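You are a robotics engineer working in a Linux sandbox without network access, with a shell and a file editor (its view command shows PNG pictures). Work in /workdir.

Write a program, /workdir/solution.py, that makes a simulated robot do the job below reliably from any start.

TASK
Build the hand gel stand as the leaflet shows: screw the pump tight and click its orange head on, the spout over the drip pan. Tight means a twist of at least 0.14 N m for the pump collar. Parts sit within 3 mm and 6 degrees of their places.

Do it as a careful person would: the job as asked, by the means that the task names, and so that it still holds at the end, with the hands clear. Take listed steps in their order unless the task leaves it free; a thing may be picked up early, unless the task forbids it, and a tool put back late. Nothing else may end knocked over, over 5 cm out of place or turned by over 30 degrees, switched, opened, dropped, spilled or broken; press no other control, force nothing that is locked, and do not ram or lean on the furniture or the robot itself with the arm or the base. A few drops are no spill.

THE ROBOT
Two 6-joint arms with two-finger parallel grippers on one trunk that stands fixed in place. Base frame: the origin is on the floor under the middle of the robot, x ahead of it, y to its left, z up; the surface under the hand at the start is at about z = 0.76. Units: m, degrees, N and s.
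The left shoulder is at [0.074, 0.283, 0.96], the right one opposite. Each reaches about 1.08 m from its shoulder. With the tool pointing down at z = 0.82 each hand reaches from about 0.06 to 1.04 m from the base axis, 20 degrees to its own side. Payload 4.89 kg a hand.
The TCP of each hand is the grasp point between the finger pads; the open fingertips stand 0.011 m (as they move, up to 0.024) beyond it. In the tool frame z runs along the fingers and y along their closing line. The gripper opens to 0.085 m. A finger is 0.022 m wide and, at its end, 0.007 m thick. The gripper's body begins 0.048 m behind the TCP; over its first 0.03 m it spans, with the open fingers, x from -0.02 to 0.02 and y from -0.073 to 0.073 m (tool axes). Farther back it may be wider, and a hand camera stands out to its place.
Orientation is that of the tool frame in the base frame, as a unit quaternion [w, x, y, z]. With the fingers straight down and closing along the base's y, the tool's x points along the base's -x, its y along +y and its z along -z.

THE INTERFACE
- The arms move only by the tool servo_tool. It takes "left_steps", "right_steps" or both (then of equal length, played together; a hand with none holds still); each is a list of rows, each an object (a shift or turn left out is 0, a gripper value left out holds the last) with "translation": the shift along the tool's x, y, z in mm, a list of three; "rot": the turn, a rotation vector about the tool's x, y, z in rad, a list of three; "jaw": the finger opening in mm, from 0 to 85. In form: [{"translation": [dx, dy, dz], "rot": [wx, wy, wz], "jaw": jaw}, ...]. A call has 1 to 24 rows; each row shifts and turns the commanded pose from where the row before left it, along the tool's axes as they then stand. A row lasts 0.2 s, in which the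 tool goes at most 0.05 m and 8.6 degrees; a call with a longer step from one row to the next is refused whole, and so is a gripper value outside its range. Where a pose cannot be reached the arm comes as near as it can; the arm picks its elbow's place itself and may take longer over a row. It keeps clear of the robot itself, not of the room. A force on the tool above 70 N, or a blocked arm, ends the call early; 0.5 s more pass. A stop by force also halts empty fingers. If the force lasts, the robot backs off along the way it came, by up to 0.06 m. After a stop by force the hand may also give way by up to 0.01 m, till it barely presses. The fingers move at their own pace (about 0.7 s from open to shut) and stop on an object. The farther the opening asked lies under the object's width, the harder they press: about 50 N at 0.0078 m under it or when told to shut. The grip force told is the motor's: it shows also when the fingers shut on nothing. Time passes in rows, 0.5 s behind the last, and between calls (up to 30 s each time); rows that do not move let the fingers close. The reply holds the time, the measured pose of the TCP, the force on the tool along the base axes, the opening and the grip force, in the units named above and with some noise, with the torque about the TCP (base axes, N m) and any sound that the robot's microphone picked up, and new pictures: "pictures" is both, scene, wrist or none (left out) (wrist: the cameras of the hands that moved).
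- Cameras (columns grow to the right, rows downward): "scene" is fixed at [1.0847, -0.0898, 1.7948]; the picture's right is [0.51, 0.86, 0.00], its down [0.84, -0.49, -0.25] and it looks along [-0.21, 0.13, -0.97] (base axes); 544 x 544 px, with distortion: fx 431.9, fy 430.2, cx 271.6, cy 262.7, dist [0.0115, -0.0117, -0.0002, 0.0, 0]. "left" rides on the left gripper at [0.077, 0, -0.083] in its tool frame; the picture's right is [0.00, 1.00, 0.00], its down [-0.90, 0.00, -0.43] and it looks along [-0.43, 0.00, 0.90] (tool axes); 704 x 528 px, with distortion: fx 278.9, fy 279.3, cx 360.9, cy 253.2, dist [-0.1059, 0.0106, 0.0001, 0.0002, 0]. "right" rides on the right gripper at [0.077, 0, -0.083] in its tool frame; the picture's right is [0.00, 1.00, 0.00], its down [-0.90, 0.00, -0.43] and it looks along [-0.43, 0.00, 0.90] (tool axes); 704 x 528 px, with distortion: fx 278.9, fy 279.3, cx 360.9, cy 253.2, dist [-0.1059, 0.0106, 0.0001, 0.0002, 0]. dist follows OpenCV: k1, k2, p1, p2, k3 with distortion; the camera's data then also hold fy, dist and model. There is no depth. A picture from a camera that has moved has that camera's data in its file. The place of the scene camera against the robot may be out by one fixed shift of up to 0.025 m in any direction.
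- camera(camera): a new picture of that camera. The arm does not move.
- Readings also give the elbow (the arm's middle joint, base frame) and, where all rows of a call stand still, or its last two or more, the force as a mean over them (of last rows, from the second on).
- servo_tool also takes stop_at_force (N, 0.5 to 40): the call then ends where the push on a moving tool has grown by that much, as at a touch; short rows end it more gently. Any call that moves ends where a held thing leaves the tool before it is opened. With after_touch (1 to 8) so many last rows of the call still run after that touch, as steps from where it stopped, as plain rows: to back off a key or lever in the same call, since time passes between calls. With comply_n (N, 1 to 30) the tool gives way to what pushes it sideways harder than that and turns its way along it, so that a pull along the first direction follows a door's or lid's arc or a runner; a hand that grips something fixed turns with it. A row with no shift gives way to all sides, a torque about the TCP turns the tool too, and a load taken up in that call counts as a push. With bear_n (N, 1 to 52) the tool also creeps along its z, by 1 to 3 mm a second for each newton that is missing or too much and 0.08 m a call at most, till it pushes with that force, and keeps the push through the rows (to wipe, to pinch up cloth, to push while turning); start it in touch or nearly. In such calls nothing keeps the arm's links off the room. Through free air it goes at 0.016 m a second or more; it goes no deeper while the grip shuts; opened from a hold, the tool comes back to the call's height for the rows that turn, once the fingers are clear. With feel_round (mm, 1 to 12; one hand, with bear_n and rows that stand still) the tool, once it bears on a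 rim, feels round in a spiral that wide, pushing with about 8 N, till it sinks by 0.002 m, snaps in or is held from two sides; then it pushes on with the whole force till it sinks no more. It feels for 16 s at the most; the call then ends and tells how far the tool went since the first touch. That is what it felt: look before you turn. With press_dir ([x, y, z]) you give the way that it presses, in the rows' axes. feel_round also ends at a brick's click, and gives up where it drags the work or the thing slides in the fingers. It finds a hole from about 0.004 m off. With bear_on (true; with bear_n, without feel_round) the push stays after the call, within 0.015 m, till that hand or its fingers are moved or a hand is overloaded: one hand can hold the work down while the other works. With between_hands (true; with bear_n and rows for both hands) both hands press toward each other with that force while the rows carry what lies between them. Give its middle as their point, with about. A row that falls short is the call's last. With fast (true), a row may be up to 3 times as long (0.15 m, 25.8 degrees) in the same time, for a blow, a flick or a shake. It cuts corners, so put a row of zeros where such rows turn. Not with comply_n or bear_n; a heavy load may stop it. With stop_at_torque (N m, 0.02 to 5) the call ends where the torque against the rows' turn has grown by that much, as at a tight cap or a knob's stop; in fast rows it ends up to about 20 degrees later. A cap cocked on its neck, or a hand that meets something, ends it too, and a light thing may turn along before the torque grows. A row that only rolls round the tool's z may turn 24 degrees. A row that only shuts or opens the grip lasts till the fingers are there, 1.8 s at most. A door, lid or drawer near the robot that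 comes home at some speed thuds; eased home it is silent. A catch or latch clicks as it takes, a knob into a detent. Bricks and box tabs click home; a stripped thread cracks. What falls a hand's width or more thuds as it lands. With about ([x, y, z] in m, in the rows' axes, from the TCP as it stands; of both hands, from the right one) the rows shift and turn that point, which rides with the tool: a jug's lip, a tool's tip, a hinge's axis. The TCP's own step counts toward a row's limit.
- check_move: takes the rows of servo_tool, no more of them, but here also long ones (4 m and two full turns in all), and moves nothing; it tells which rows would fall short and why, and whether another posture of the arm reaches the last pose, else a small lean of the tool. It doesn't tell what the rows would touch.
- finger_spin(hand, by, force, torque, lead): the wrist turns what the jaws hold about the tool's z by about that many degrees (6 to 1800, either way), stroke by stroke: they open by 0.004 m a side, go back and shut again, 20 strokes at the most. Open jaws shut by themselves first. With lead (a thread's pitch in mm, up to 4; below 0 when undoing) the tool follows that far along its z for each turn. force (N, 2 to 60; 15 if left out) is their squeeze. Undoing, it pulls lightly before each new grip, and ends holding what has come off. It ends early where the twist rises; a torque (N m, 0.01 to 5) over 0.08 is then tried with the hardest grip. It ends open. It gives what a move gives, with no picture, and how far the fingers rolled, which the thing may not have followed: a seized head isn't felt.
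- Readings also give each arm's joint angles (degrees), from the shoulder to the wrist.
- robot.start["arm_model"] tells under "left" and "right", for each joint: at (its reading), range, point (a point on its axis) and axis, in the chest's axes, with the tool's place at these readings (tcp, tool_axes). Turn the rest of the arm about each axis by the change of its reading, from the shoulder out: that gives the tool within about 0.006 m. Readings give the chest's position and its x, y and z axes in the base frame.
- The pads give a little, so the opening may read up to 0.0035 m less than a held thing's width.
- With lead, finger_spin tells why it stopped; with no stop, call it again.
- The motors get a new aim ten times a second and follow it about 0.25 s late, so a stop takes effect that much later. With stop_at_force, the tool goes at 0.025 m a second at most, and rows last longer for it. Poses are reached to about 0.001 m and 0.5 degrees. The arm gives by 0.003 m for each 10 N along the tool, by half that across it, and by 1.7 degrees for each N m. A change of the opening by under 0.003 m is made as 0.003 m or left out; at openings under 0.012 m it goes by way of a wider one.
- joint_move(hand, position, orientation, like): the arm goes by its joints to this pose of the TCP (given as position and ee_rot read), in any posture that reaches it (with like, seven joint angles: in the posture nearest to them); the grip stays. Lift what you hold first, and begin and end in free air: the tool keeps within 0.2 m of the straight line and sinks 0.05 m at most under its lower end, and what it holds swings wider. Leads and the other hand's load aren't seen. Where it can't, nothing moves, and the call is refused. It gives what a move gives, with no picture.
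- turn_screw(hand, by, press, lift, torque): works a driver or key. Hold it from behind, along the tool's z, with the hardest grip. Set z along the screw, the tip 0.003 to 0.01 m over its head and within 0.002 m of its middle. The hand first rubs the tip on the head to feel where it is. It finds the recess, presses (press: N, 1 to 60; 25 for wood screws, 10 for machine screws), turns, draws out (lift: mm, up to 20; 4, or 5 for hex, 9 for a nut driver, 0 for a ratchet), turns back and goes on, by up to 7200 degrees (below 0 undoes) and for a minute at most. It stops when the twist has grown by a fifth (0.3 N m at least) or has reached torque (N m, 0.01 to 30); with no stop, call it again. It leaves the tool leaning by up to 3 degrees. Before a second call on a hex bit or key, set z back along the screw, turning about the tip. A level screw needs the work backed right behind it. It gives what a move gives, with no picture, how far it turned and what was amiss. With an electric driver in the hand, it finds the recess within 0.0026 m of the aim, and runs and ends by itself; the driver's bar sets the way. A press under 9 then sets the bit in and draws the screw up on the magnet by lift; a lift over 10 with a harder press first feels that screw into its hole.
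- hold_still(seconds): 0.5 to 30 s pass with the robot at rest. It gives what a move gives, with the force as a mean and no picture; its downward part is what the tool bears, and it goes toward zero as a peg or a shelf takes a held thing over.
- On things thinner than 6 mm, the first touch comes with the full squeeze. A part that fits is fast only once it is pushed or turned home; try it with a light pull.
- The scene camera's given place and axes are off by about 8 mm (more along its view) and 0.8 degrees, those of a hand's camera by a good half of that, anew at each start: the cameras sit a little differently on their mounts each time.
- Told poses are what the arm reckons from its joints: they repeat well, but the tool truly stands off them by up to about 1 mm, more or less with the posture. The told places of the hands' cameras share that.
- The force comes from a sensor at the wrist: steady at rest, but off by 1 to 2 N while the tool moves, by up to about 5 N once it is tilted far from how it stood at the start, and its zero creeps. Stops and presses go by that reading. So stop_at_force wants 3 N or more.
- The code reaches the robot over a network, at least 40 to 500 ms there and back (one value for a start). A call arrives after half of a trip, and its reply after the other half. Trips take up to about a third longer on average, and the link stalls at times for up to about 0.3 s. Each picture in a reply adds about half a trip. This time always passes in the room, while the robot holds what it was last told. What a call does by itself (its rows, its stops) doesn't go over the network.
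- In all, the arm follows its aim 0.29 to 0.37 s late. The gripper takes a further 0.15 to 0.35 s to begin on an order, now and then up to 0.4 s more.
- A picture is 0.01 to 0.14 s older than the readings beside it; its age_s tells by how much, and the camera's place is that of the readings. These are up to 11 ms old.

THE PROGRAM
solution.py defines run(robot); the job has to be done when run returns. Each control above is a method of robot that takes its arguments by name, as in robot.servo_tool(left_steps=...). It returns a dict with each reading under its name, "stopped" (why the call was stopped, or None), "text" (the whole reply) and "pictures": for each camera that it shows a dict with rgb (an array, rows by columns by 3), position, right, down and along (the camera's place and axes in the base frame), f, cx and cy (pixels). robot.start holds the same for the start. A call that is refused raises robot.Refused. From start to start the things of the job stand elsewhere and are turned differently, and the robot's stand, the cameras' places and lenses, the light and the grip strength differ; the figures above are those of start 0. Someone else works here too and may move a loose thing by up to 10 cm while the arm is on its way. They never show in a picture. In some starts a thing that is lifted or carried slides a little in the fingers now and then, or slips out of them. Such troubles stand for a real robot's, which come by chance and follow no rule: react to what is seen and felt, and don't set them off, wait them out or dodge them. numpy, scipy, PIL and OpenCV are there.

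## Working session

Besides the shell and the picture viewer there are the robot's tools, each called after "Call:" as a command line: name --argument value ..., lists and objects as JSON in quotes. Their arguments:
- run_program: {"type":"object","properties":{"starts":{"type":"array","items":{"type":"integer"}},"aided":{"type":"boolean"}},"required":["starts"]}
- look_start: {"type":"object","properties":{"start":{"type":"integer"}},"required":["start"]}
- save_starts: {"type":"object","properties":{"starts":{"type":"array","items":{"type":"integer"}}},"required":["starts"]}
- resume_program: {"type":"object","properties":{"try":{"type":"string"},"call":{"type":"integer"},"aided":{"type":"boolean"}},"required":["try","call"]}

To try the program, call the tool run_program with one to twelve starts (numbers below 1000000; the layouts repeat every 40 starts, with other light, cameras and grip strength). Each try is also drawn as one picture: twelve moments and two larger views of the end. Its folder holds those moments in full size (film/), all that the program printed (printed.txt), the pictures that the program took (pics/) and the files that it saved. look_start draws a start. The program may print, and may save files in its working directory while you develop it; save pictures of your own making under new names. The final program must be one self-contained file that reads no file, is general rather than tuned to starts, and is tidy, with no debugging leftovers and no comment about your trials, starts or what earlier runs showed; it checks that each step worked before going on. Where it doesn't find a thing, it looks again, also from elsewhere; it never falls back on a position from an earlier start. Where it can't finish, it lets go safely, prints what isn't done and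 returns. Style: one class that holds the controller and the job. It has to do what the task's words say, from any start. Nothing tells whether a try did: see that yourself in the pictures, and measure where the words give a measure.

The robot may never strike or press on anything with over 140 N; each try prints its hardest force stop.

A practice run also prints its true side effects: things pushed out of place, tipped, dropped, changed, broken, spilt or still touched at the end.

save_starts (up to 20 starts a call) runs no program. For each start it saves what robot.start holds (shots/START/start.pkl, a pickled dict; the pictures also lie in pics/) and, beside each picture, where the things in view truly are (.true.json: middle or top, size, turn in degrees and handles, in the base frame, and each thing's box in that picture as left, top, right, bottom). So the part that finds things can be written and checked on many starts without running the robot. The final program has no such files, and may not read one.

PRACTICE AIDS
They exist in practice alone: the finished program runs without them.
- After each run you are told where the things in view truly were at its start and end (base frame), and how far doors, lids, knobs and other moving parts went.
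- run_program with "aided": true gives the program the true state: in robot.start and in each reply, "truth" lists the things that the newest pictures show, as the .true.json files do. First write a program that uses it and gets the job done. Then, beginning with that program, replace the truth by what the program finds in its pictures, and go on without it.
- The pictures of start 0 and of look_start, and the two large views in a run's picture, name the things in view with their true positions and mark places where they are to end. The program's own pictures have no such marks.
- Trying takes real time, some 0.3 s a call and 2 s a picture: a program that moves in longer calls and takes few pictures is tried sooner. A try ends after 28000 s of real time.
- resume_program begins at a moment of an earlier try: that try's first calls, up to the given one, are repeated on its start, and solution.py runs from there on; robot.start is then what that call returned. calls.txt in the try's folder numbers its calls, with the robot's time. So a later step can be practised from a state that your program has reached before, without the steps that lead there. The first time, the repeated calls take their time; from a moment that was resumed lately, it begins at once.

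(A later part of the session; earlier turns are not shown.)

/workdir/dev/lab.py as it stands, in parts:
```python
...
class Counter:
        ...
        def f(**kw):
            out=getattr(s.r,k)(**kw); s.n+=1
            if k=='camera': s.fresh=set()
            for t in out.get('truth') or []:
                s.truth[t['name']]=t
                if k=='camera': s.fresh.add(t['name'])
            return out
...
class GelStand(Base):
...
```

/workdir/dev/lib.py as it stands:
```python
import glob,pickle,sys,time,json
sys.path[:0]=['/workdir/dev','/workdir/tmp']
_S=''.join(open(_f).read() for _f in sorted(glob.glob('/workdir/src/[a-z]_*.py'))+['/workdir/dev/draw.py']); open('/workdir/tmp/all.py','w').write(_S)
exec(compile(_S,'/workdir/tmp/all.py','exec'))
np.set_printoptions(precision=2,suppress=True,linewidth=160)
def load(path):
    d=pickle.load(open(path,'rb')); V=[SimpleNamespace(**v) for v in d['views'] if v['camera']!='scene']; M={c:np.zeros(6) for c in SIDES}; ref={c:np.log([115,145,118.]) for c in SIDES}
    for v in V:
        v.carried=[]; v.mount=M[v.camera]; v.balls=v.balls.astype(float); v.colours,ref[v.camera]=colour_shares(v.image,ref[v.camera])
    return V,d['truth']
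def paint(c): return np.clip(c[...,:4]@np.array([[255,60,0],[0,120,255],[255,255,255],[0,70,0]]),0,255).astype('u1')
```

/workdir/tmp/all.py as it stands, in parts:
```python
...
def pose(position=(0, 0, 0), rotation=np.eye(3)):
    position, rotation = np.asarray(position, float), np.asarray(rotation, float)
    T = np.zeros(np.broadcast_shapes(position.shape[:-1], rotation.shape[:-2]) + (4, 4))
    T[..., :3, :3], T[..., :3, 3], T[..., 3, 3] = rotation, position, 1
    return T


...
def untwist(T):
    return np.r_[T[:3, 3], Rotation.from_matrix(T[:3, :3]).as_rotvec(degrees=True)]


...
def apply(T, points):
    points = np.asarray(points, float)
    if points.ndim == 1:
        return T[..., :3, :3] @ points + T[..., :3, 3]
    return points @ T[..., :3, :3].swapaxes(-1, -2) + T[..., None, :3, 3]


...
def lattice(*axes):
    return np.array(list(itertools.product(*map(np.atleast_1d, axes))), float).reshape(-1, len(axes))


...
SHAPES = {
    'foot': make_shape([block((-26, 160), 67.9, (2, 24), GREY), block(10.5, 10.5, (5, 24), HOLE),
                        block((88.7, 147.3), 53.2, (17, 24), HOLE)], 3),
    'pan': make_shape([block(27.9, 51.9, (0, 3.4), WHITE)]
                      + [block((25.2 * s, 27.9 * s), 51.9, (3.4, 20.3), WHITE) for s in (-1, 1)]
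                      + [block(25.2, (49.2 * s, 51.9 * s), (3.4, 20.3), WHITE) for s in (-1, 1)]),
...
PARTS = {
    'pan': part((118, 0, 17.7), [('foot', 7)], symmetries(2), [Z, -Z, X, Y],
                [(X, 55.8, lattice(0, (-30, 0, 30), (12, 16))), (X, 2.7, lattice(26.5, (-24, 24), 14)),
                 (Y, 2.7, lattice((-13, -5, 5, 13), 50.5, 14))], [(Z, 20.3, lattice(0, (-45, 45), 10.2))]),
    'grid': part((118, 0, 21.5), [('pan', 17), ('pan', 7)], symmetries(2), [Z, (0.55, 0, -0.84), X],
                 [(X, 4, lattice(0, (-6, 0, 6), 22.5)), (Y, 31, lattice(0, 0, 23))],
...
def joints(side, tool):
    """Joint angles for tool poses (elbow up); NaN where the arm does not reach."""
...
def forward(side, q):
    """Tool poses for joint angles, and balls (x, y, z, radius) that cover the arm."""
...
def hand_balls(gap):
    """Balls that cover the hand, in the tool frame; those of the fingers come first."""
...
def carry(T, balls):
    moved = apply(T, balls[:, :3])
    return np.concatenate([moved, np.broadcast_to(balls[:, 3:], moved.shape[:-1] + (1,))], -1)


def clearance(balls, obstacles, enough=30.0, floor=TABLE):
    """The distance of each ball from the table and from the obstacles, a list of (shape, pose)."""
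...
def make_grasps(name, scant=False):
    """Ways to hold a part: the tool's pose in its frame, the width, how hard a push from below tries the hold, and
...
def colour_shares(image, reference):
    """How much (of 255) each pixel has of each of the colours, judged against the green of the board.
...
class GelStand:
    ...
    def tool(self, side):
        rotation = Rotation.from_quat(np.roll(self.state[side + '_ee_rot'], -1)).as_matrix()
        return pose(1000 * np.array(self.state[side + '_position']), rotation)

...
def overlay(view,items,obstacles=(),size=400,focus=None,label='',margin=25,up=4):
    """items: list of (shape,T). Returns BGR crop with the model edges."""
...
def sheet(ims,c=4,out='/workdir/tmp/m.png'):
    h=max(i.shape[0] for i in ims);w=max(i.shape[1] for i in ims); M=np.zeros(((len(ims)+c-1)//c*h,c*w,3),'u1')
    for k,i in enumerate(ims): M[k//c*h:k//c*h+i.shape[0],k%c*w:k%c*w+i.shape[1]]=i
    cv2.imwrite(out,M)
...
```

View /workdir/runs/035_start0/film.png

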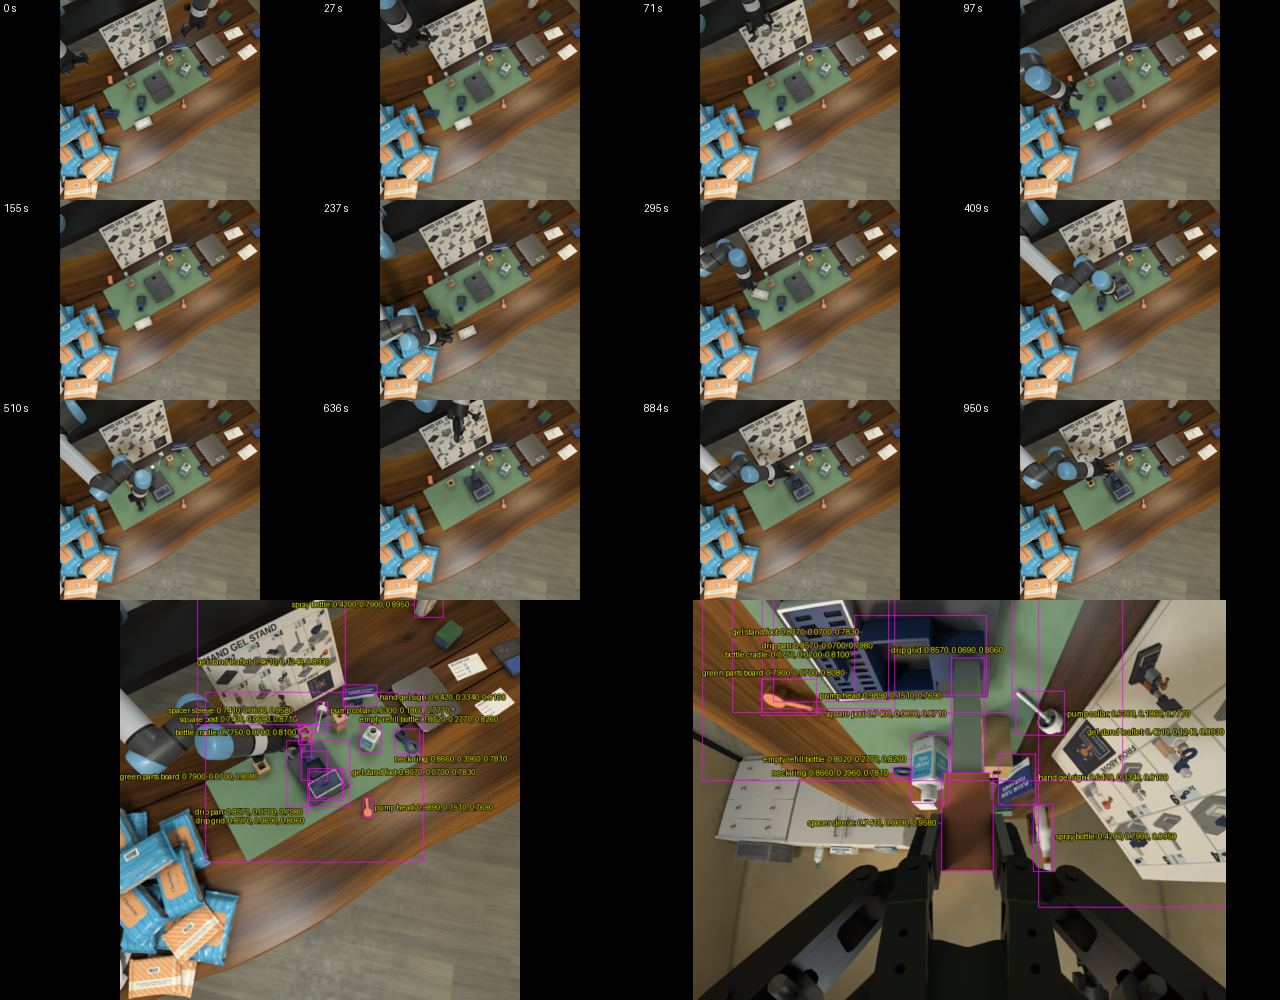

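```bash
cd /workdir && cut -c1-200 runs/035_start14/log.txt | head -40; cat > tmp/u1.py <<'EOF'
exec(open('/workdir/dev/lib.py').read())
import os
def job(run,n=None):
    ns=sorted(int(f[6:-4]) for f in os.listdir(run) if f.startswith('state_')); n=ns[-1] if n is None else max(k for k in ns if k<=n)
    d=pickle.load(open(f'{run}/state_{n}.pkl','rb')); J=GelStand.__new__(GelStand); J.__dict__.update(d); J.grasps=GR; return J
def view(run,n):
    d=pickle.load(open(f'{run}/views/{n}.pkl','rb')); v=SimpleNamespace(**d); v.image=cv2.imdecode(v.image,1); v.balls=v.balls.astype(float); v.carried=[(SHAPES[a],b) for a,b in v.carried]
    v.colours,_=colour_shares(v.image,np.log([115,145,118.])); return v
GR={n:make_grasps(n) for n in PARTS}
EOF
python - <<'EOF'
exec(open('/workdir/tmp/u1.py').read())
run='runs/035_start14'; J=job(run); v=view(run,118)
print('leaflet',J.things['leaflet'][:3,3],J.things['leaflet'][:3,1])
for p in ([954.6,-112.3,832.5],[965.9,-90.7,823.2],[967.4,-90.8,811.9],[963,-91.3,820.3],[970,-82,795]):
    T=pose(p,v.tool[:3,:3]); q=joints('right',T); B=forward('right',q)[1]
    print(p,q)
    for nm,ob in (('easel',[(SHAPES['easel'],J.things['leaflet'])]),('sheet',[(SHAPES['leaflet'],J.things['leaflet'])]),('beside',[(SHAPES['beside'],J.things['board'])]),('table',[])):
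        c=clearance(B,ob,100,760 if nm=='table' else -1e3); k=c.argmin(); print('   ',nm,round(c[k],1),k,B[k],apply(inv(J.things['leaflet']),B[k,:3]))
EOF
```

```text
[70 225] FOUND pan [538.2 -27.1 786.6] err[-446.9  358.4   18.7]
[89 292]   review low ['pan 0.46/405']
[89 292] survey {'left': [1.2, -0.1, -11.3, -0.2, 0.4, -0.2], 'right': [-1.5, -3.7, -5.4, 0.1, 0.4, 0.4]} err[ 0.6 -0.1  0.5]
[89 292] MARK surveyed
[89 292] early ['head']
[93 305] LOSE pan [538.5 -26.9 785.9] err[-446.6  358.6   18. ]
[93 305]   review low ['pan 0.24/154']
[114 364] FOUND pan [ 401.7 -178.7  788.3] err[-603.3  205.8   19.7]
[114 364]   locate head right 0.77/413 [988.8 -42.7 759.6] moved 0.3 tilt 0.8 err[ 1.   0.4 -0.3]
[118 379]   leg head right STAGE [ 857.3 -359.6  770.9] up [0. 0. 1.] w 9.2 cost 33 tilt 38>38 last 0.80/194 all 0.78 [ 0.1  0.1 -0.1 -0.2 -0.1 -0.1]
[120 386] STOPPED stopped in row 17 (right hand): the arm was blocked (upper arm on something outside); the commanded pose is now the measured one
[125 399] LOSE pump [770.7  15.1 787.4] err[11.3 13.2 -0.5]
[125 399]   review low ['pump 0.14/208']
[125 399] FOUND pump [757.7   2.9 786.7] err[-1.   1.7 -0.1]
[125 399]   locate head right 0.76/413 [989.  -42.6 759.2] moved 0.5 tilt 0.9 err[ 1.3  0.5 -0.7]
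[128 407]   leg head right STAGE [ 857.3 -359.6  770.9] up [0. 0. 1.] w 9.2 cost 33 tilt 38>38 last 0.78/166 all 0.77 [ 0.2 -0.1 -0.  -0.2 -0.2 -0.1]
[130 413] STOPPED stopped in row 17 (right hand): the arm was blocked (upper arm on something outside); the commanded pose is now the measured one
[136 428]   locate head right 0.79/413 [988.7 -42.9 759.3] moved 0.4 tilt 1.1 err[ 1.   0.2 -0.6]
[139 435]   leg head right STAGE [ 857.3 -359.6  770.9] up [0. 0. 1.] w 9.2 cost 33 tilt 38>38 last 0.80/167 all 0.80 [-0.   0.  -0.1 -0.2 -0.1 -0.1]
[141 442] STOPPED stopped in row 15 (right hand): the arm was blocked (upper arm on something outside); the commanded pose is now the measured one
[142 445] MARK pan
[142 445] TROUBLE there is no way to take the pan and fit it ['install', 'pick', 'plan', 'plan']
[142 445] MARK pan
[142 445] TROUBLE there is no way to take the pan and fit it ['install', 'pick', 'plan', 'plan']
[142 445] MARK pan
[142 445] TROUBLE there is no way to take the pan and fit it ['install', 'pick', 'plan', 'plan']
[142 445] MARK pan
[142 445] TROUBLE there is no way to take the pan and fit it ['install', 'pick', 'plan', 'plan']
[142 445] MARK pan
[142 445] TROUBLE there is no way to take the pan and fit it ['install', 'pick', 'plan', 'plan']
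[142 445] MARK pan
[142 445] TROUBLE there is no way to take the pan and fit it ['install', 'pick', 'plan', 'plan']
[142 445] MARK pan
[142 445] TROUBLE there is no way to take the pan and fit it ['install', 'pick', 'plan', 'plan']
[142 445] MARK pan
[142 445] TROUBLE there is no way to take the pan and fit it ['install', 'pick', 'plan', 'plan']
[142 445] MARK pan
[142 445] TROUBLE there is no way to take the pan and fit it ['install', 'pick', 'plan', 'plan']
[142 445] MARK pan
[142 445] TROUBLE there is no way to take the pan and fit it ['install', 'pick', 'plan', 'plan']
leaflet [562.53 -35.49 760.18] [-0.05  1.   -0.  ]
[954.6, -112.3, 832.5] [  2.63  64.64  48.29 132.73  56.87 124.86]
    easel 43.7 9 [ 367.54 -267.71 1108.94   59.  ] [ -15.02 -223.8   404.06]
    sheet 49.3 10 [ 402.42 -266.1  1125.49   59.  ] [  23.56 -223.94  401.96]
    beside 100.0 0 [  53.66 -282.15  960.     59.  ] [-362.23 -222.61  423.03]
    table 100.0 0 [  53.66 -282.15  960.     59.  ] [-362.23 -222.61  423.03]
[965.9, -90.7, 823.2] [  4.05  68.27  42.46 131.38  57.36 126.44]
    easel 20.0 10 [ 408.27 -257.01 1103.04   59.  ] [  18.39 -215.06  379.25]
    sheet 25.2 10 [ 408.27 -257.01 1103.04   59.  ] [  18.39 -215.06  379.25]
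    beside 100.0 0 [  50.26 -282.34  960.     59.  ] [-365.22 -222.65  424.65]
    table 100.0 0 [  50.26 -282.34  960.     59.  ] [-365.22 -222.65  424.65]
[967.4, -90.8, 811.9] [  4.03  69.36  41.97 131.97  57.35 126.43]
    easel 12.7 10 [ 410.95 -256.91 1096.22   59.  ] [  17.49 -215.06  371.98]
    sheet 17.9 10 [ 410.95 -256.91 1096.22   59.  ] [  17.49 -215.06  371.98]
    beside 100.0 0 [  50.29 -282.34  960.     59.  ] [-365.19 -222.64  424.64]
    table 100.0 0 [  50.29 -282.34  960.     59.  ] [-365.19 -222.64  424.64]
[963, -91.3, 820.3] [  4.02  67.92  43.63 132.2   57.35 126.41]
    easel 22.3 10 [ 407.47 -257.23 1105.22   59.  ] [  18.72 -215.25  381.56]
    sheet 27.6 10 [ 407.47 -257.23 1105.22   59.  ] [  18.72 -215.25  381.56]
    beside 100.0 0 [  50.32 -282.34  960.     59.  ] [-365.16 -222.64  424.62]
    table 100.0 0 [  50.32 -282.34  960.     59.  ] [-365.16 -222.64  424.62]
[970, -82, 795] [  4.61  71.59  40.02 132.6   57.56 127.06]
    easel -1.9 10 [ 414.32 -253.01 1082.03   59.  ] [  13.85 -211.27  357.83]
    sheet 3.2 10 [ 414.32 -253.01 1082.03   59.  ] [  13.85 -211.27  357.83]
    beside 100.0 0 [  48.92 -282.45  960.     59.  ] [-366.4  -222.68  425.3 ]
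    table 100.0 0 [  48.92 -282.45  960.     59.  ] [-366.4  -222.68  425.3 ]
```

```bash
cd /workdir && awk '/MARK sign/{f=1} f' runs/035_start8/log.txt | grep -v "hold\|MARK" | cut -c1-170 | head -14; echo; awk '/MARK sign/{f=1} f' runs/035_start39/log.txt | grep -v "hold\|MARK" | cut -c1-170 | head -10; echo; grep -v "hold\|MARK\|measure\|TROUBLE" runs/035_start10/log.txt | cut -c1-150 | sed -n '1,4p;/ring/p'; echo;  awk '/MARK grid/{f=1} f' runs/035_start25/log.txt | grep -v "MARK\|measure" | cut -c1-190 | head -34
```

```text
[549 1286]   locate sign right 0.77/1297 [585.9 172.5 773.3] moved 0.3 tilt 60.8 err[ 0.1  0.7 -0. ]
[552 1295]   leg sign right STAGE [ 642.7 -233.8  785.2] up [1.  0.  0.2] w 29.6 cost 24 tilt 1>19 last 0.83/427 all 0.78 [-0.1 -0.1  0.1  0.1  0.4 -0. ]
[569 1335]   locate sign right 0.80/1090 [ 644.5 -235.   790.5] moved 11.0 tilt 101.1 err[ 0.1  0.9 -0.1]
[572 1345]   leg sign right STAGE [ 642.7 -233.8  785.2] up [-1.  -0.   0.2] w 29.6 cost 23 tilt 11>11 last 0.83/511 all 0.81 [-0.   0.1  0.  -0.   0.1  0. ]
[587 1375]   locate sign right 0.77/1167 [ 645.4 -238.   790.2] moved 13.2 tilt 101.3 err[ 0.5  0.5 -0.4]
[590 1383]   leg sign right STAGE [ 642.7 -233.8  785.2] up [-1.  -0.   0.2] w 29.6 cost 23 tilt 11>11 last 0.83/512 all 0.80 [ 0.   0.   0.1  0.  -0.   0. ]
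[605 1413]   locate sign right 0.78/1158 [ 646.1 -238.5  790. ] moved 13.7 tilt 101.2 err[ 0.2 -0.1 -0.6]
[608 1420]   leg sign right STAGE [ 642.7 -233.8  785.2] up [-1.  -0.   0.2] w 29.6 cost 23 tilt 11>11 last 0.81/509 all 0.79 [-0.1 -0.   0.  -0.1  0.   0. ]
[623 1450]   locate sign right 0.80/1124 [ 646.  -237.3  789.8] moved 13.5 tilt 101.0 err[ 0.1  0.1 -0.7]
[626 1457]   leg sign right STAGE [ 642.7 -233.8  785.2] up [-1.  -0.   0.2] w 29.6 cost 23 tilt 11>11 last 0.84/513 all 0.81 [-0.2  0.  -0.  -0.   0.1  0. ]
[641 1487]   locate sign right 0.80/1166 [ 645.5 -235.9  790.1] moved 13.0 tilt 101.1 err[ 0.2  0.1 -0.5]
[644 1494]   leg sign right STAGE [ 642.7 -233.8  785.2] up [-1.  -0.   0.2] w 29.6 cost 23 tilt 11>11 last 0.83/511 all 0.81 [-0.1  0.1  0.1  0.   0.   0. ]
[659 1523]   locate sign right 0.75/1147 [ 644.9 -237.7  790.1] moved 12.7 tilt 101.1 err[-0.2  0.5 -0.5]
[662 1532]   leg sign right STAGE [ 642.7 -233.8  785.2] up [-1.  -0.   0.2] w 29.6 cost 23 tilt 11>11 last 0.84/511 all 0.79 [-0.2  0.1 -0.   0.   0.1 -0. ]

[581 1302]   locate sign left 0.78/1128 [630.6 119.6 779.3] moved 0.8 tilt 100.8 err[0.1 0.5 0. ]
[584 1310]   leg sign left STAGE [856.7 223.  785.1] up [1.  0.  0.2] w 29.6 cost 24 tilt 4>26 last 0.81/519 all 0.79 [ 0.  -0.1 -0.  -0.1 -0.   0.1]
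[599 1343]   locate sign left 0.78/1151 [857.1 221.1 789.9] moved 12.6 tilt 101.2 err[-0.2  1.5 -0.7]
[602 1350]   leg sign left STAGE [ 659.3 -283.8  785. ] up [-1.  -0.   0.2] w 29.6 cost 23 tilt 11>11 last 0.81/507 all 0.79 [-0.2 -0.   0.3  0.   0.   0.1]
[619 1389]   locate sign left 0.71/1213 [ 662.6 -289.8  790.4] moved 13.4 tilt 101.3 err[ 0.3  0.3 -0.3]
[622 1396]   leg sign left STAGE [856.7 223.  785.1] up [-1.  -0.   0.2] w 29.6 cost 25 tilt 19>41 last 0.78/495 all 0.74 [ 0.1  0.1  0.   0.  -0.  -0.1]
[639 1434]   locate sign left 0.80/1089 [857.1 218.8 790.4] moved 12.9 tilt 101.3 err[ 0.2  1.2 -0.2]
[642 1444]   leg sign left STAGE [ 659.3 -283.8  785. ] up [-1.  -0.   0.2] w 29.6 cost 23 tilt 11>11 last 0.83/504 all 0.81 [-0.2  0.   0.2  0.   0.   0.1]
[659 1484]   locate sign left 0.77/1141 [ 662.7 -285.6  790.1] moved 13.0 tilt 101.2 err[ 0.5  0.5 -0.6]
[662 1490]   leg sign left STAGE [856.7 223.  785.1] up [-1.  -0.   0.2] w 29.6 cost 25 tilt 19>41 last 0.78/492 all 0.77 [-0.   0.1  0.   0.  -0.1  0. ]

[60 182] survey {'left': [0.7, -2.0, -12.2, 0.4, 0.5, -0.0], 'right': [2.4, -3.0, -4.8, -0.3, 0.1, -0.3]} err[-0.5  0.6  0.5]
[60 182] early ['ring']
[60 182] early ['ring']
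[64 199]   locate pan right 0.90/1323 [ 770.4 -261.2  771.3] moved 1.6 tilt 0.1 err[-0.6  0.8  0.5]
[67 204]   leg pan right final w 55.8 cost 12 tilt 0>0 last 0.86/659 all 0.89 [ 0.1 -0.1  0.1  0.  -0.  -0. ]

[91 278]   locate grid right 0.75/2313 [ 721.  -292.8  770.3] moved 0.7 tilt 0.1 err[ 0.   0.2 -0.4]
[95 290]   leg grid right final w 4.0 cost 11 tilt 15>15 last 0.80/965 all 0.76 [ 0.1 -0.   0.1  0.1 -0.1 -0. ]
[99 301] TROUBLE the grid is not in the hand ['install', 'pick', 'line', 'follow']
[99 301] LOSE grid [ 720.8 -293.4  814.7] err[-1.1 -1.4 44. ]
[120 358] FOUND grid [ 722.4 -291.9  770.7] err[ 0.4  0.  -0. ]
[124 374]   locate grid right 0.79/2291 [ 721.9 -291.9  770.4] moved 0.5 tilt 0.2 err[-0.   0.1 -0.3]
[127 381]   leg grid right final w 4.0 cost 11 tilt 15>15 last 0.78/947 all 0.78 [-0.  -0.   0.1  0.   0.1  0. ]
[132 393]   hold grid gap 4.8/33 | 0.74/586 [ 0.1  0.3 -0.  -0.5 -0.1 -0. ] | 0.74/614 [ 0.3  0.5 -0.2 -0.1 -0.1  0. ] err[-0.2  0.5 -0.4]
[133 398] HEARD thud
[133 398] TROUBLE the grid is not in the hand ['install', 'insert', 'line_up', 'photograph', 'travel', 'follow']
[133 398] LOSE grid [ 798.3 -248.3  957.6] err[ 40.5  30.2 186.9]
[153 456] FOUND grid [ 756.8 -277.6  770.9] err[-0.1  0.3  0.2]
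[157 470]   locate grid right 0.76/2287 [ 756.7 -277.4  771.1] moved 0.4 tilt 0.2 err[-0.3  0.6  0.4]
[161 482]   leg grid right final w 4.0 cost 11 tilt 15>15 last 0.77/966 all 0.76 [ 0.   0.1 -0.1  0.   0.1  0. ]
[166 494]   hold grid gap 4.8/33 | 0.76/582 [ 0.1  0.3  0.1 -0.2  0.1 -0. ] | 0.76/589 [ 0.3  0.4 -0.  -0.1  0.  -0. ] err[0.3 0.6 0.2]
[167 497] TROUBLE the grid is not in the hand ['install', 'insert', 'line_up', 'photograph', 'travel', 'follow']
[167 497] LOSE grid [ 792.7 -254.5  868.3] err[23.  12.6 97.6]
[189 562] FOUND grid [ 769.3 -267.2  771. ] err[ 0.3 -0.2  0.3]
[193 579]   locate grid right 0.79/2308 [ 768.6 -267.2  770.4] moved 0.9 tilt 0.2 err[-0.4 -0.2 -0.3]
[196 588]   leg grid right final w 4.0 cost 10 tilt 0>0 last 0.74/958 all 0.78 [ 0.   0.1  0.1  0.  -0.  -0. ]
[201 601]   hold grid gap 4.8/34 | 0.69/674 [-0.1  0.6 -0.2 -0.3  0.3 -0.1] | 0.68/681 [ 0.1  0.7 -0.5 -0.1  0.2 -0. ] err[-0.1  0.2 -0.3]
[205 609]   hold grid gap 4.8/33 | 0.52/689 [ 0.2  0.2  0.1  0.4 -1.  -0.1] | 0.65/666 [-0.6  0.1 -1.4 -0.2  1.1 -0.2] err[-0.7 -0.2  1.3]
[207 612]   hold grid gap 4.8/33 | 0.67/668 [ 0.2  0.2  0.3 -0.1 -0.8  0.2] | 0.65/668 [ 0.2  0.2  0.7 -0.1 -0.9  0.2] err[-1.2 -0.1  1.1]
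[212 628]   lower grid aside [0. 0.] h 1.4 off [ 0.3 -0.2] F [-0.4  0.4  0.6] stop
[218 642] CHECK grid True [ 0.7 -0.4  0.6]
[223 658]   locate post right 0.63/686 [ 694.8 -229.8  773.7] moved 1.5 tilt 0.1 err[-0.4  0.3  2.7]
[227 670]   leg post right final w 19.8 cost 9 tilt 0>0 last 0.77/134 all 0.71 [-0.1 -0.1  1.4  0.  -0.1  0.2]
[232 682]   hold post gap 20.0/17 | 0.72/141 [-0.1  0.3 -0.   0.3  0.5  0.3] | 0.88/151 [-0.5  0.6  2.3  0.7  0.6  0.1] err[-0.9  0.3  2.2]
[236 688]   hold post gap 20.0/17 | 0.83/158 [-0.7  0.4 -0.3  0.  -0.  -0. ] | 0.90/159 [-1.1  0.3  1.  -0.1 -0.1  0.2] err[-0.6  0.4  1.7]
[238 692]   hold post gap 20.0/16 | 0.77/154 [-0.4 -0.2 -0.2 -0.3  0.2 -0.6] | 0.84/148 [-0.6 -0.3  1.8 -0.4  0.1  0.1] err[-0.7  1.2  2.1]
[242 704]   lower post aside [0. 0.] h 2.4 off [-0.4  0.1] F [0.8 0.3 1.2] stop
[249 724] CHECK post False [0.6 2.9 1.9]
[254 734] CHECK post False [0.6 2.5 1.9]
[258 743]   locate post right 0.71/756 [740.  -79.5 779.4] moved 1.4 tilt 0.0 err[-0.   0.4  3.4]
```

```bash
cd /workdir && cat > tmp/sum.sh <<'EOF'
# one line of unusual events for each try of a batch
for d in $(ls -d runs/$1_start* | sort -V); do echo "== $d"; grep -h "TROUBLE\|LOSE\|STOPPED\|thud\|CHECK.*False\|STAGE\|review low\|early \['" $d/log.txt | sed 's/; the commanded.*//; s/ up \[.*//; s/  */ /g' | cut -c1-${2:-110} | awk '{k=$0; sub(/^\[[0-9 ]*\]/,"",k); if(k!=p)print; p=k}' | head -${3:-12}; echo "  pecks:" $(grep -h " lower " $d/log.txt | awk '{print $4}' | uniq -c | awk '$1>1{printf "%s x%s ",$2,$1}'); done
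EOF
for k in 2 5 9 17 18 21; do bash tmp/sum.sh 035 | awk "/start$k\$/{f=1;print;next} /^==/{f=0} f"; done
```

```text
== runs/035_start2
[64 203] review low ['head 0.46/402']
[64 203] early ['head']
[71 226] leg head right STAGE [ 672.1 -276.8 770.7]
[74 236] STOPPED stopped in row 3 (right hand): the held thing left the tool
[75 239] LOSE head [ 963.4 -161.5 803.1] err[-2.4 -3.2 43.2]
[105 323] leg head right STAGE [ 672.1 -276.8 770.7]
[121 363] review low ['ring 0.59/125']
[150 428] review low ['pump 0.24/101']
[184 509] LOSE pump [656.8 -24.7 787.6] err[-16.7 13.4 -0.2]
[184 509] review low ['pump 0.15/444']
[356 946] leg pump left STAGE [856.3 198.7 787.2]
  pecks: sleeve x2
== runs/035_start5
[57 184] review low ['grid 0.58/637']
[65 207] LOSE pan [466.3 47.1 766.7] err[ 30. -84.9 6.7]
[65 207] TROUBLE the pan has been moved ['install', 'pick']
[130 350] review low ['pump 0.15/104']
[157 413] CHECK post False [0.7 2.9 2.3]
[162 425] CHECK post False [0.3 3.9 1.3]
[167 438] LOSE pump [ 781.6 -108.1 788.1] err[20.1 -5.1 0.4]
[167 438] review low ['pump 0.20/320']
[241 589] TROUBLE the post does not go in ['install', 'insert']
[469 1121] review low ['pump 0.60/153']
[506 1217] leg pump left STAGE [612.4 138.9 787.6]
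  pecks: post x30
== runs/035_start9
[65 194] review low ['grid 0.60/341']
[332 822] leg pump right STAGE [ 624.2 -318.4 787.1]
[349 862] LOSE pump [ 624.3 -318.6 788.3] err[-20.5 -22. 0.2]
  pecks: post x10
== runs/035_start17
[254 617] leg ring left STAGE [ 673.7 -283. 770.9]
[272 658] leg ring left STAGE [807.2 210.9 770.4]
[326 784] leg pump left STAGE [793.4 192.1 787.3]
  pecks:
== runs/035_start18
[58 177] early ['head']
[66 201] leg head right STAGE [ 776.7 -213.2 770.8]
[85 251] leg pan right STAGE [ 889.2 -314.7 770.6]
[100 282] review low ['pump 0.40/115']
[127 341] review low ['pump 0.36/131']
[157 408] LOSE pump [ 635.6 -159.1 788.1] err[-21. -0.5 0.3]
[157 408] review low ['pump 0.28/472']
[316 778] TROUBLE the bottle does not go in ['install', 'insert']
[394 959] leg pump left STAGE [842. 193. 787.7]
[410 995] LOSE pump [842.1 193. 788. ] err[-13.3 -13.8 -0.1]
  pecks: bottle x14
== runs/035_start21
[266 636] STOPPED stopped in row 7 (right hand): the held thing left the tool
[266 636] TROUBLE the ring is not in the hand ['install', 'insert', 'line_up', 'photograph', 'travel', 'follow
[266 636] LOSE ring [833. 86.8 835.8] err[ -4.5 -14.5 73.3]
[328 792] leg pump right STAGE [ 688.3 -400.2 787.5]
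[504 1190] leg head right STAGE [ 795.3 -350.2 770.8]
[561 1299] leg sign right STAGE [ 643.7 -444.8 785.1]
  pecks:
```

```bash
cd /workdir && grep -h " lower bottle\|lower post" runs/035_start18/log.txt runs/035_start5/log.txt | cut -c1-100 | awk 'NR<=9 || (NR>=14&&NR<=19)'; grep -B6 "lower bottle aside \[0. 0.\]" runs/035_start18/log.txt | cut -c1-210 | head -16; for k in 2 8 21 25; do grep -h -B2 "left the tool" runs/035_start$k/moves.txt | cut -c1-130; done
```

```text
[175 446]   lower post aside [0. 0.] h -1.2 off [-0.1 -1.2] F [-0.3 -0.6  0.5] stop
[271 684]   lower bottle aside [0. 0.] h 27.0 off [0.7 0. ] F [-0.8  0.7  0.9] stop
[274 690]   lower bottle aside [-1.1 -0. ] h 27.1 off [-0.9  0.6] F [-0.9  0.5  0.3] stop
[277 697]   lower bottle aside [ 0.  -1.1] h 27.0 off [ 0.1 -1.4] F [-0.8  0.7  0.9] stop
[280 704]   lower bottle aside [-0.   1.1] h 27.1 off [0.2 0.9] F [-0.5  0.5  0.3] stop
[285 714]   lower bottle aside [1.1 0. ] h 27.1 off [ 1.  -0.3] F [-0.6 -0.3  1.4] stop
[289 722]   lower bottle aside [-1.1 -1.1] h 27.2 off [-1.1 -1.5] F [-0.9  0.1  0.6] stop
[292 729]   lower bottle aside [-1.1  1.1] h 27.1 off [-0.9  1.2] F [-0.9  0.2  0.4] stop
[296 736]   lower bottle aside [ 1.1 -1.1] h 27.9 off [ 0.8 -1.4] F [-1.2  0.5  0. ] stop
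[314 774]   lower bottle aside [2.2 0. ] h 29.2 off [ 2.5 -0.3] F [-0.8  0.   0. ] stop
[345 842]   lower bottle aside [0. 0.] h 0.7 off [-1.4  0.4] F [ 0.  -0.2  0.9] stop
[150 395]   lower post aside [0. 0.] h 2.3 off [ 0.8 -0.3] F [ 0.2 -0.3  0.1] stop
[186 477]   lower post aside [0. 0.] h 4.7 off [ 0.6 -0.3] F [0.5 0.  0.2] stop
[190 485]   lower post aside [ 1.1 -0. ] h 8.1 off [ 2.5 -0.2] F [-1.3  0.6 -0.6] stop
[195 498]   lower post aside [0.  1.1] h 4.8 off [0.9 0.8] F [-0.2  0.1  0.7] stop
[257 656]   leg bottle right final w 27.0 cost 13 tilt 15>15 last 0.77/373 all 0.81 [-0.2 -0.  -0.2 -0.  -0.   0. ]
[262 667]   hold bottle gap 26.1/18 | 0.70/461 [-0.2 -0.2  0.  -0.1  0.2 -0.3] | 0.68/451 [-0.2  0.1  0.5  1.  -0.6  0.4] err[0.2 1.6 1.8]
[266 674]   hold bottle gap 26.1/18 | 0.71/453 [ 0.2  0.5  0.3 -0.2 -0.  -0.1] | 0.70/455 [-0.2  0.5  1.2 -0.2 -0.  -0.1] err[-1.5  1.   0.8]
[266 674]   measure 2 | foot 0.95/327 [-0.6 -0.1  0.2] err[-1.2  1.1  0.9] | cradle 0.82/780 [ 0.6  0.5  0.1 -0.   0.1  0.1] err[-1.   0.6  0. ]
[268 676]   hold bottle gap 26.1/18 | 0.70/465 [-0.   0.3  0.1  0.1  0.   0.3] | 0.69/466 [ 2.3  1.  -4.   0.6 -0.7  0.6] err[-0.6  1.7  1.7]
[268 676]   measure 3 | foot 0.90/461 [ 0.1  0.1 -0. ] err[-1.1  1.2  0.9] | cradle 0.79/1005 [0.5 0.4 0.4 0.  0.2 0. ] err[-1.   0.5  0.4]
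[271 684]   lower bottle aside [0. 0.] h 27.0 off [0.7 0. ] F [-0.8  0.7  0.9] stop
--
[330 812]   leg bottle right final w 27.0 cost 11 tilt 0>0 last 0.75/494 all 0.82 [ 0.2 -0.1 -0.2 -0.   0.  -0. ]
[335 822]   hold bottle gap 26.1/18 | 0.80/504 [-0.2  0.6  0.  -0.  -0.2  0.3] | 0.81/498 [-0.6  0.6  0.7 -0.  -0.2  0.3] err[-0.9  1.   1.3]
[339 828]   hold bottle gap 26.1/18 | 0.79/502 [-0.   0.2  0.   0.2 -0.1  0.1] | 0.79/501 [-0.4  0.2  0.6  0.2 -0.   0.1] err[-0.3  0.8  1.7]
[339 828]   measure 2 | foot 0.85/412 [ 0.1  0.1 -0. ] err[-1.   1.3  0.9] | cradle 0.78/722 [ 0.5 -0.7  0.4 -0.   0.3 -0.4] err[-0.8  1.3  0.3]
[341 830]   hold bottle gap 26.1/18 | 0.75/507 [ 0.   0.1  0.1 -0.1  0.3 -0.1] | 0.75/503 [-0.3  0.1  0.6 -0.1  0.3 -0.2] err[-0.5  0.8  1.2]
[341 830]   measure 3 | foot 0.87/609 [ 0.   0.1 -0. ] err[-0.9  1.4  0.9] | cradle 0.77/954 [ 0.5 -0.7  0.2  0.1  0.3 -0.4] err[-0.8  1.3  0.2]
[345 842]   lower bottle aside [0. 0.] h 0.7 off [-1.4  0.4] F [ 0.  -0.2  0.9] stop
72 227.8 r 2 line reach [ 955.1 -178.3  837.1] gap 76.4/0 F [1.  0.6 0. ] M -0.08 0.15 -0.02  
73 232.5 r 19 line reach [ 959.4 -178.9  792.3] gap 76.4/0 F [0.6 0.2 0.8] M 0.01 0.13 -0.03  
74 235.5 r 3 set_jaw pick [ 959.4 -179.5  796.1] gap 62.0/1 F [-0.5 -0.6  4.9] M 0.00 0.16 0.02 stopped in row 3 (right hand): the
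296 709.7 r 18 line reach [ 727.7 -298.5  803.3] gap 41.3/0 F [-0.8  1.3  0.5] M -0.20 -0.11 0.10  
297 711.6 r 3 set_jaw pick [ 727.7 -298.5  803.4] gap 30.0/20 F [-0.7  1.3  0.5] M -0.18 -0.10 0.09  
298 713.0 r 11 line pick [ 727.3 -298.6  828.5] gap 27.6/0 F [-1.1  1.6 -0.2] M -0.19 -0.09 0.09 stopped in row 5 (right hand): th
263 631.4 r 3 set_jaw pick [818.6 147.2 801.8] gap 30.0/18 F [ 0.2 -0.   0.3] M -0.01 0.09 0.01  
264 634.3 r 11 line pick [818.  146.9 846.1] gap 30.0/18 F [ 0.5 -0.1 -1. ] M 0.01 0.03 0.00  
266 636.5 r 24 travel photograph [830.9  81.4 865.9] gap 26.4/0 F [ 0.   0.8 -0.1] M -0.13 0.03 -0.04 stopped in row 7 (right hand
97 296.7 r 19 line reach [ 726.7 -294.   813.2] gap 16.6/0 F [ 0.7 -0.2 -1.1] M 0.04 0.19 -0.02  
98 298.8 r 3 set_jaw pick [ 726.8 -294.   813.3] gap 4.8/33 F [ 0.6  0.  -1.1] M 0.00 0.19 -0.02  
99 301.4 r 11 line pick [ 726.6 -294.1  857.6] gap 0.0/29 F [ 0.7 -0.1 -1.1] M 0.04 0.20 -0.03 stopped in row 10 (right hand): the
--
130 390.1 r 3 set_jaw pick [ 727.6 -292.6  813.5] gap 4.8/34 F [ 0.7 -0.1 -0.7] M 0.03 0.19 -0.01  
131 393.3 r 11 line pick [ 727.4 -292.6  858.3] gap 4.8/33 F [ 0.5 -0.  -1.1] M 0.02 0.15 -0.03  
133 397.5 r 23 travel photograph [ 800.5 -250.  1000.9] gap 0.0/29 F [ 0.2  0.  -1.5] M 0.03 0.09 -0.03 stopped in row 13 (right h
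--
164 491.1 r 3 set_jaw pick [ 761.2 -275.   813.7] gap 4.8/33 F [ 0.6 -0.2 -0.9] M 0.00 0.15 -0.03  
165 494.4 r 11 line pick [ 761.3 -274.8  858.6] gap 4.8/33 F [ 0.5  0.3 -1. ] M -0.08 0.17 -0.02  
167 497.2 r 22 travel photograph [ 796.1 -253.5  911.2] gap 0.0/29 F [ 0.4 -0.3 -0.8] M 0.02 0.10 -0.04 stopped in row 6 (right ha
```

```bash
cd /workdir && grep -h "leg grid\|leg ring" runs/035_*/log.txt | awk '{print $4,$6,$(NF-13),$(NF-12),$(NF-11)}' | head -0; for k in 0 2 5 8 9 10 17 18 21 25 39; do echo $k $(grep -h "leg grid\|leg ring" runs/035_start$k/log.txt | sed 's/.*leg \([a-z]*\) .* w \([0-9.]*\) cost [0-9]* tilt \([0-9>]*\).*/\1 \2 \3;/'); done; grep " lower bottle" runs/035_start18/log.txt | sed -n '9,12p' | cut -c1-100; python - <<'EOF'
exec(open('/workdir/tmp/u1.py').read())
run='runs/035_start18'; ims=[]
for n in (268,341):
    v=view(run,n); T=v.tool@v.held['pose']
    print({k:(t['yaw'],t['tilt'],t['centre']) for k,t in v.truth.items() if 'bottle' in k}, 'mine',untwist(T)[3:], np.degrees(np.arctan2(T[1,0],T[0,0])), np.degrees(np.arctan2(*v.things['cradle'][1::-1,0])),T[:3,2])
    vv=SimpleNamespace(**{**vars(v),'carried':[]})
    ims.append(overlay(vv,[(SHAPES['bottle'],T),(SHAPES['cradle'],v.things['cradle'])],size=600))
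sheet(ims,2)
EOF
```

```text
0 grid 4.0 8>15;
2 grid 4.0 7>0; ring 29.6 30>30;
5 grid 4.0 23>30; ring 29.6 30>30;
8 grid 4.0 0>0; ring 29.6 38>45; ring 29.6 30>30; ring 29.6 30>30;
9 grid 4.0 7>0; ring 29.6 30>30;
10 grid 4.0 0>0;
17 grid 4.0 0>0; ring 29.6 17>30; ring 29.6 15>15; ring 29.6 30>30;
18 grid 4.0 8>15; ring 29.6 30>30;
21 grid 4.0 7>0; ring 29.6 30>30; ring 29.6 30>30;
25 grid 4.0 15>15; grid 4.0 15>15; grid 4.0 15>15; grid 4.0 0>0;
39 grid 4.0 0>0; ring 29.6 30>30;
[299 743]   lower bottle aside [1.1 1.1] h 28.4 off [1.5 1.2] F [-1.1  0.7  0.1] stop
[302 750]   lower bottle aside [-2.2 -0. ] h 26.9 off [-1.8 -0.1] F [-0.4  0.7  0. ] stop
[305 757]   lower bottle aside [ 0.  -2.2] h 26.8 off [-0.2 -2. ] F [-1.5  0.9  0.4] stop
[309 765]   lower bottle aside [-0.   2.2] h 30.1 off [0.2 1.9] F [-0.6  0.9  0.5] stop
{'empty refill bottle': (-180.0, 0, [0.796, -0.03, 0.892]), 'bottle cradle': (90.0, 0, [0.775, -0.029, 0.81]), 'spray bottle': (-70.0, 0, [0.42, 0.69, 0.895])} mine [  0.22   0.05 -89.76] -89.75726589068273 0.2506979672644579 [-0. -0.  1.]
{'empty refill bottle': (180.0, 0, [0.795, -0.031, 0.893]), 'bottle cradle': (90.0, 0, [0.775, -0.031, 0.81]), 'spray bottle': (-70.0, 0, [0.42, 0.69, 0.895])} mine [-0.01  0.36 89.61] 89.61308856819679 -0.2993991857352307 [0. 0. 1.]
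```

```bash
cd /workdir && awk '$1>=269 && $1<=274' runs/035_start18/moves.txt | cut -c1-130; python - <<'EOF'
exec(open('/workdir/tmp/u1.py').read())
run='runs/035_start18'
v=view(run,268); T=v.tool@v.held['pose']; h=(T-v.things['foot']@PARTS['bottle'].seat)[2,3]; print(h, v.tool)
for hh in (27,15,0):
    tool=pose((hh-h)*Z)@v.tool; B=carry(tool,hand_balls(26))
    for n in ('post','sleeve'):
        c=clearance(B,[(SHAPES[n],v.things[n])],100,-1e3); k=c.argmin(); print(hh,n,c[k].round(1),hand_balls(26)[k])
    print(' post top in tool',apply(inv(tool)@v.things['post'],lattice((-10,10),(-10,10),190)).round(0).tolist())
cv2.imwrite('tmp/m.png',np.hstack([view(run,n).image[...,::-1] for n in (266,268)]))
EOF
```

```text
269 678.9 r 7 line insert [798.8 -31.  940.2] gap 26.1/18 F [-0.6  0.3  0.1] M -0.06 -0.08 0.00  
270 680.5 r 4 line settle [799.8 -31.  941.1] gap 26.1/18 F [-0.9  0.6  0.4] M -0.12 -0.16 0.00  
271 683.7 r 16 line lower [799.7 -31.1 935. ] gap 26.1/18 F [-0.8  0.7  0.9] M -0.08 -0.10 0.01 stopped in row 13 (right hand): th
272 685.6 r 6 line insert [799.6 -31.2 941. ] gap 26.1/18 F [-0.1  0.7  0.1] M -0.10 0.00 -0.01  
273 687.4 r 4 line insert [797.8 -30.5 941.1] gap 26.1/18 F [-0.7  1.1  0.1] M -0.15 -0.10 0.00  
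274 690.5 r 16 line lower [798.1 -30.5 935.1] gap 26.1/18 F [-0.9  0.5  0.3] M -0.07 -0.14 -0.01 stopped in row 13 (right hand): t
42.37902203653039 [[ -0.84   0.5   -0.22 798.9 ]
 [  0.48   0.87   0.13 -31.  ]
 [  0.26  -0.    -0.97 950.2 ]
 [  0.     0.     0.     1.  ]]
27 post 23.9 [ 11.   -33.   -21.56  10.  ]
27 sleeve 40.1 [ 10.   -19.    22.44   1.  ]
 post top in tool [[62.0, -41.0, -15.0], [72.0, -23.0, -13.0], [45.0, -31.0, -20.0], [55.0, -14.0, -17.0]]
15 post 23.9 [ 11.   -33.   -21.56  10.  ]
15 sleeve 30.8 [ 10.   -19.    22.44   1.  ]
 post top in tool [[65.0, -41.0, -27.0], [75.0, -24.0, -24.0], [48.0, -31.0, -31.0], [58.0, -14.0, -29.0]]
0 post 23.9 [ 11.   -33.   -21.56  10.  ]
0 sleeve 22.8 [ 10.   -19.    22.44   1.  ]
 post top in tool [[69.0, -41.0, -41.0], [78.0, -24.0, -39.0], [52.0, -31.0, -46.0], [62.0, -14.0, -43.0]]
```

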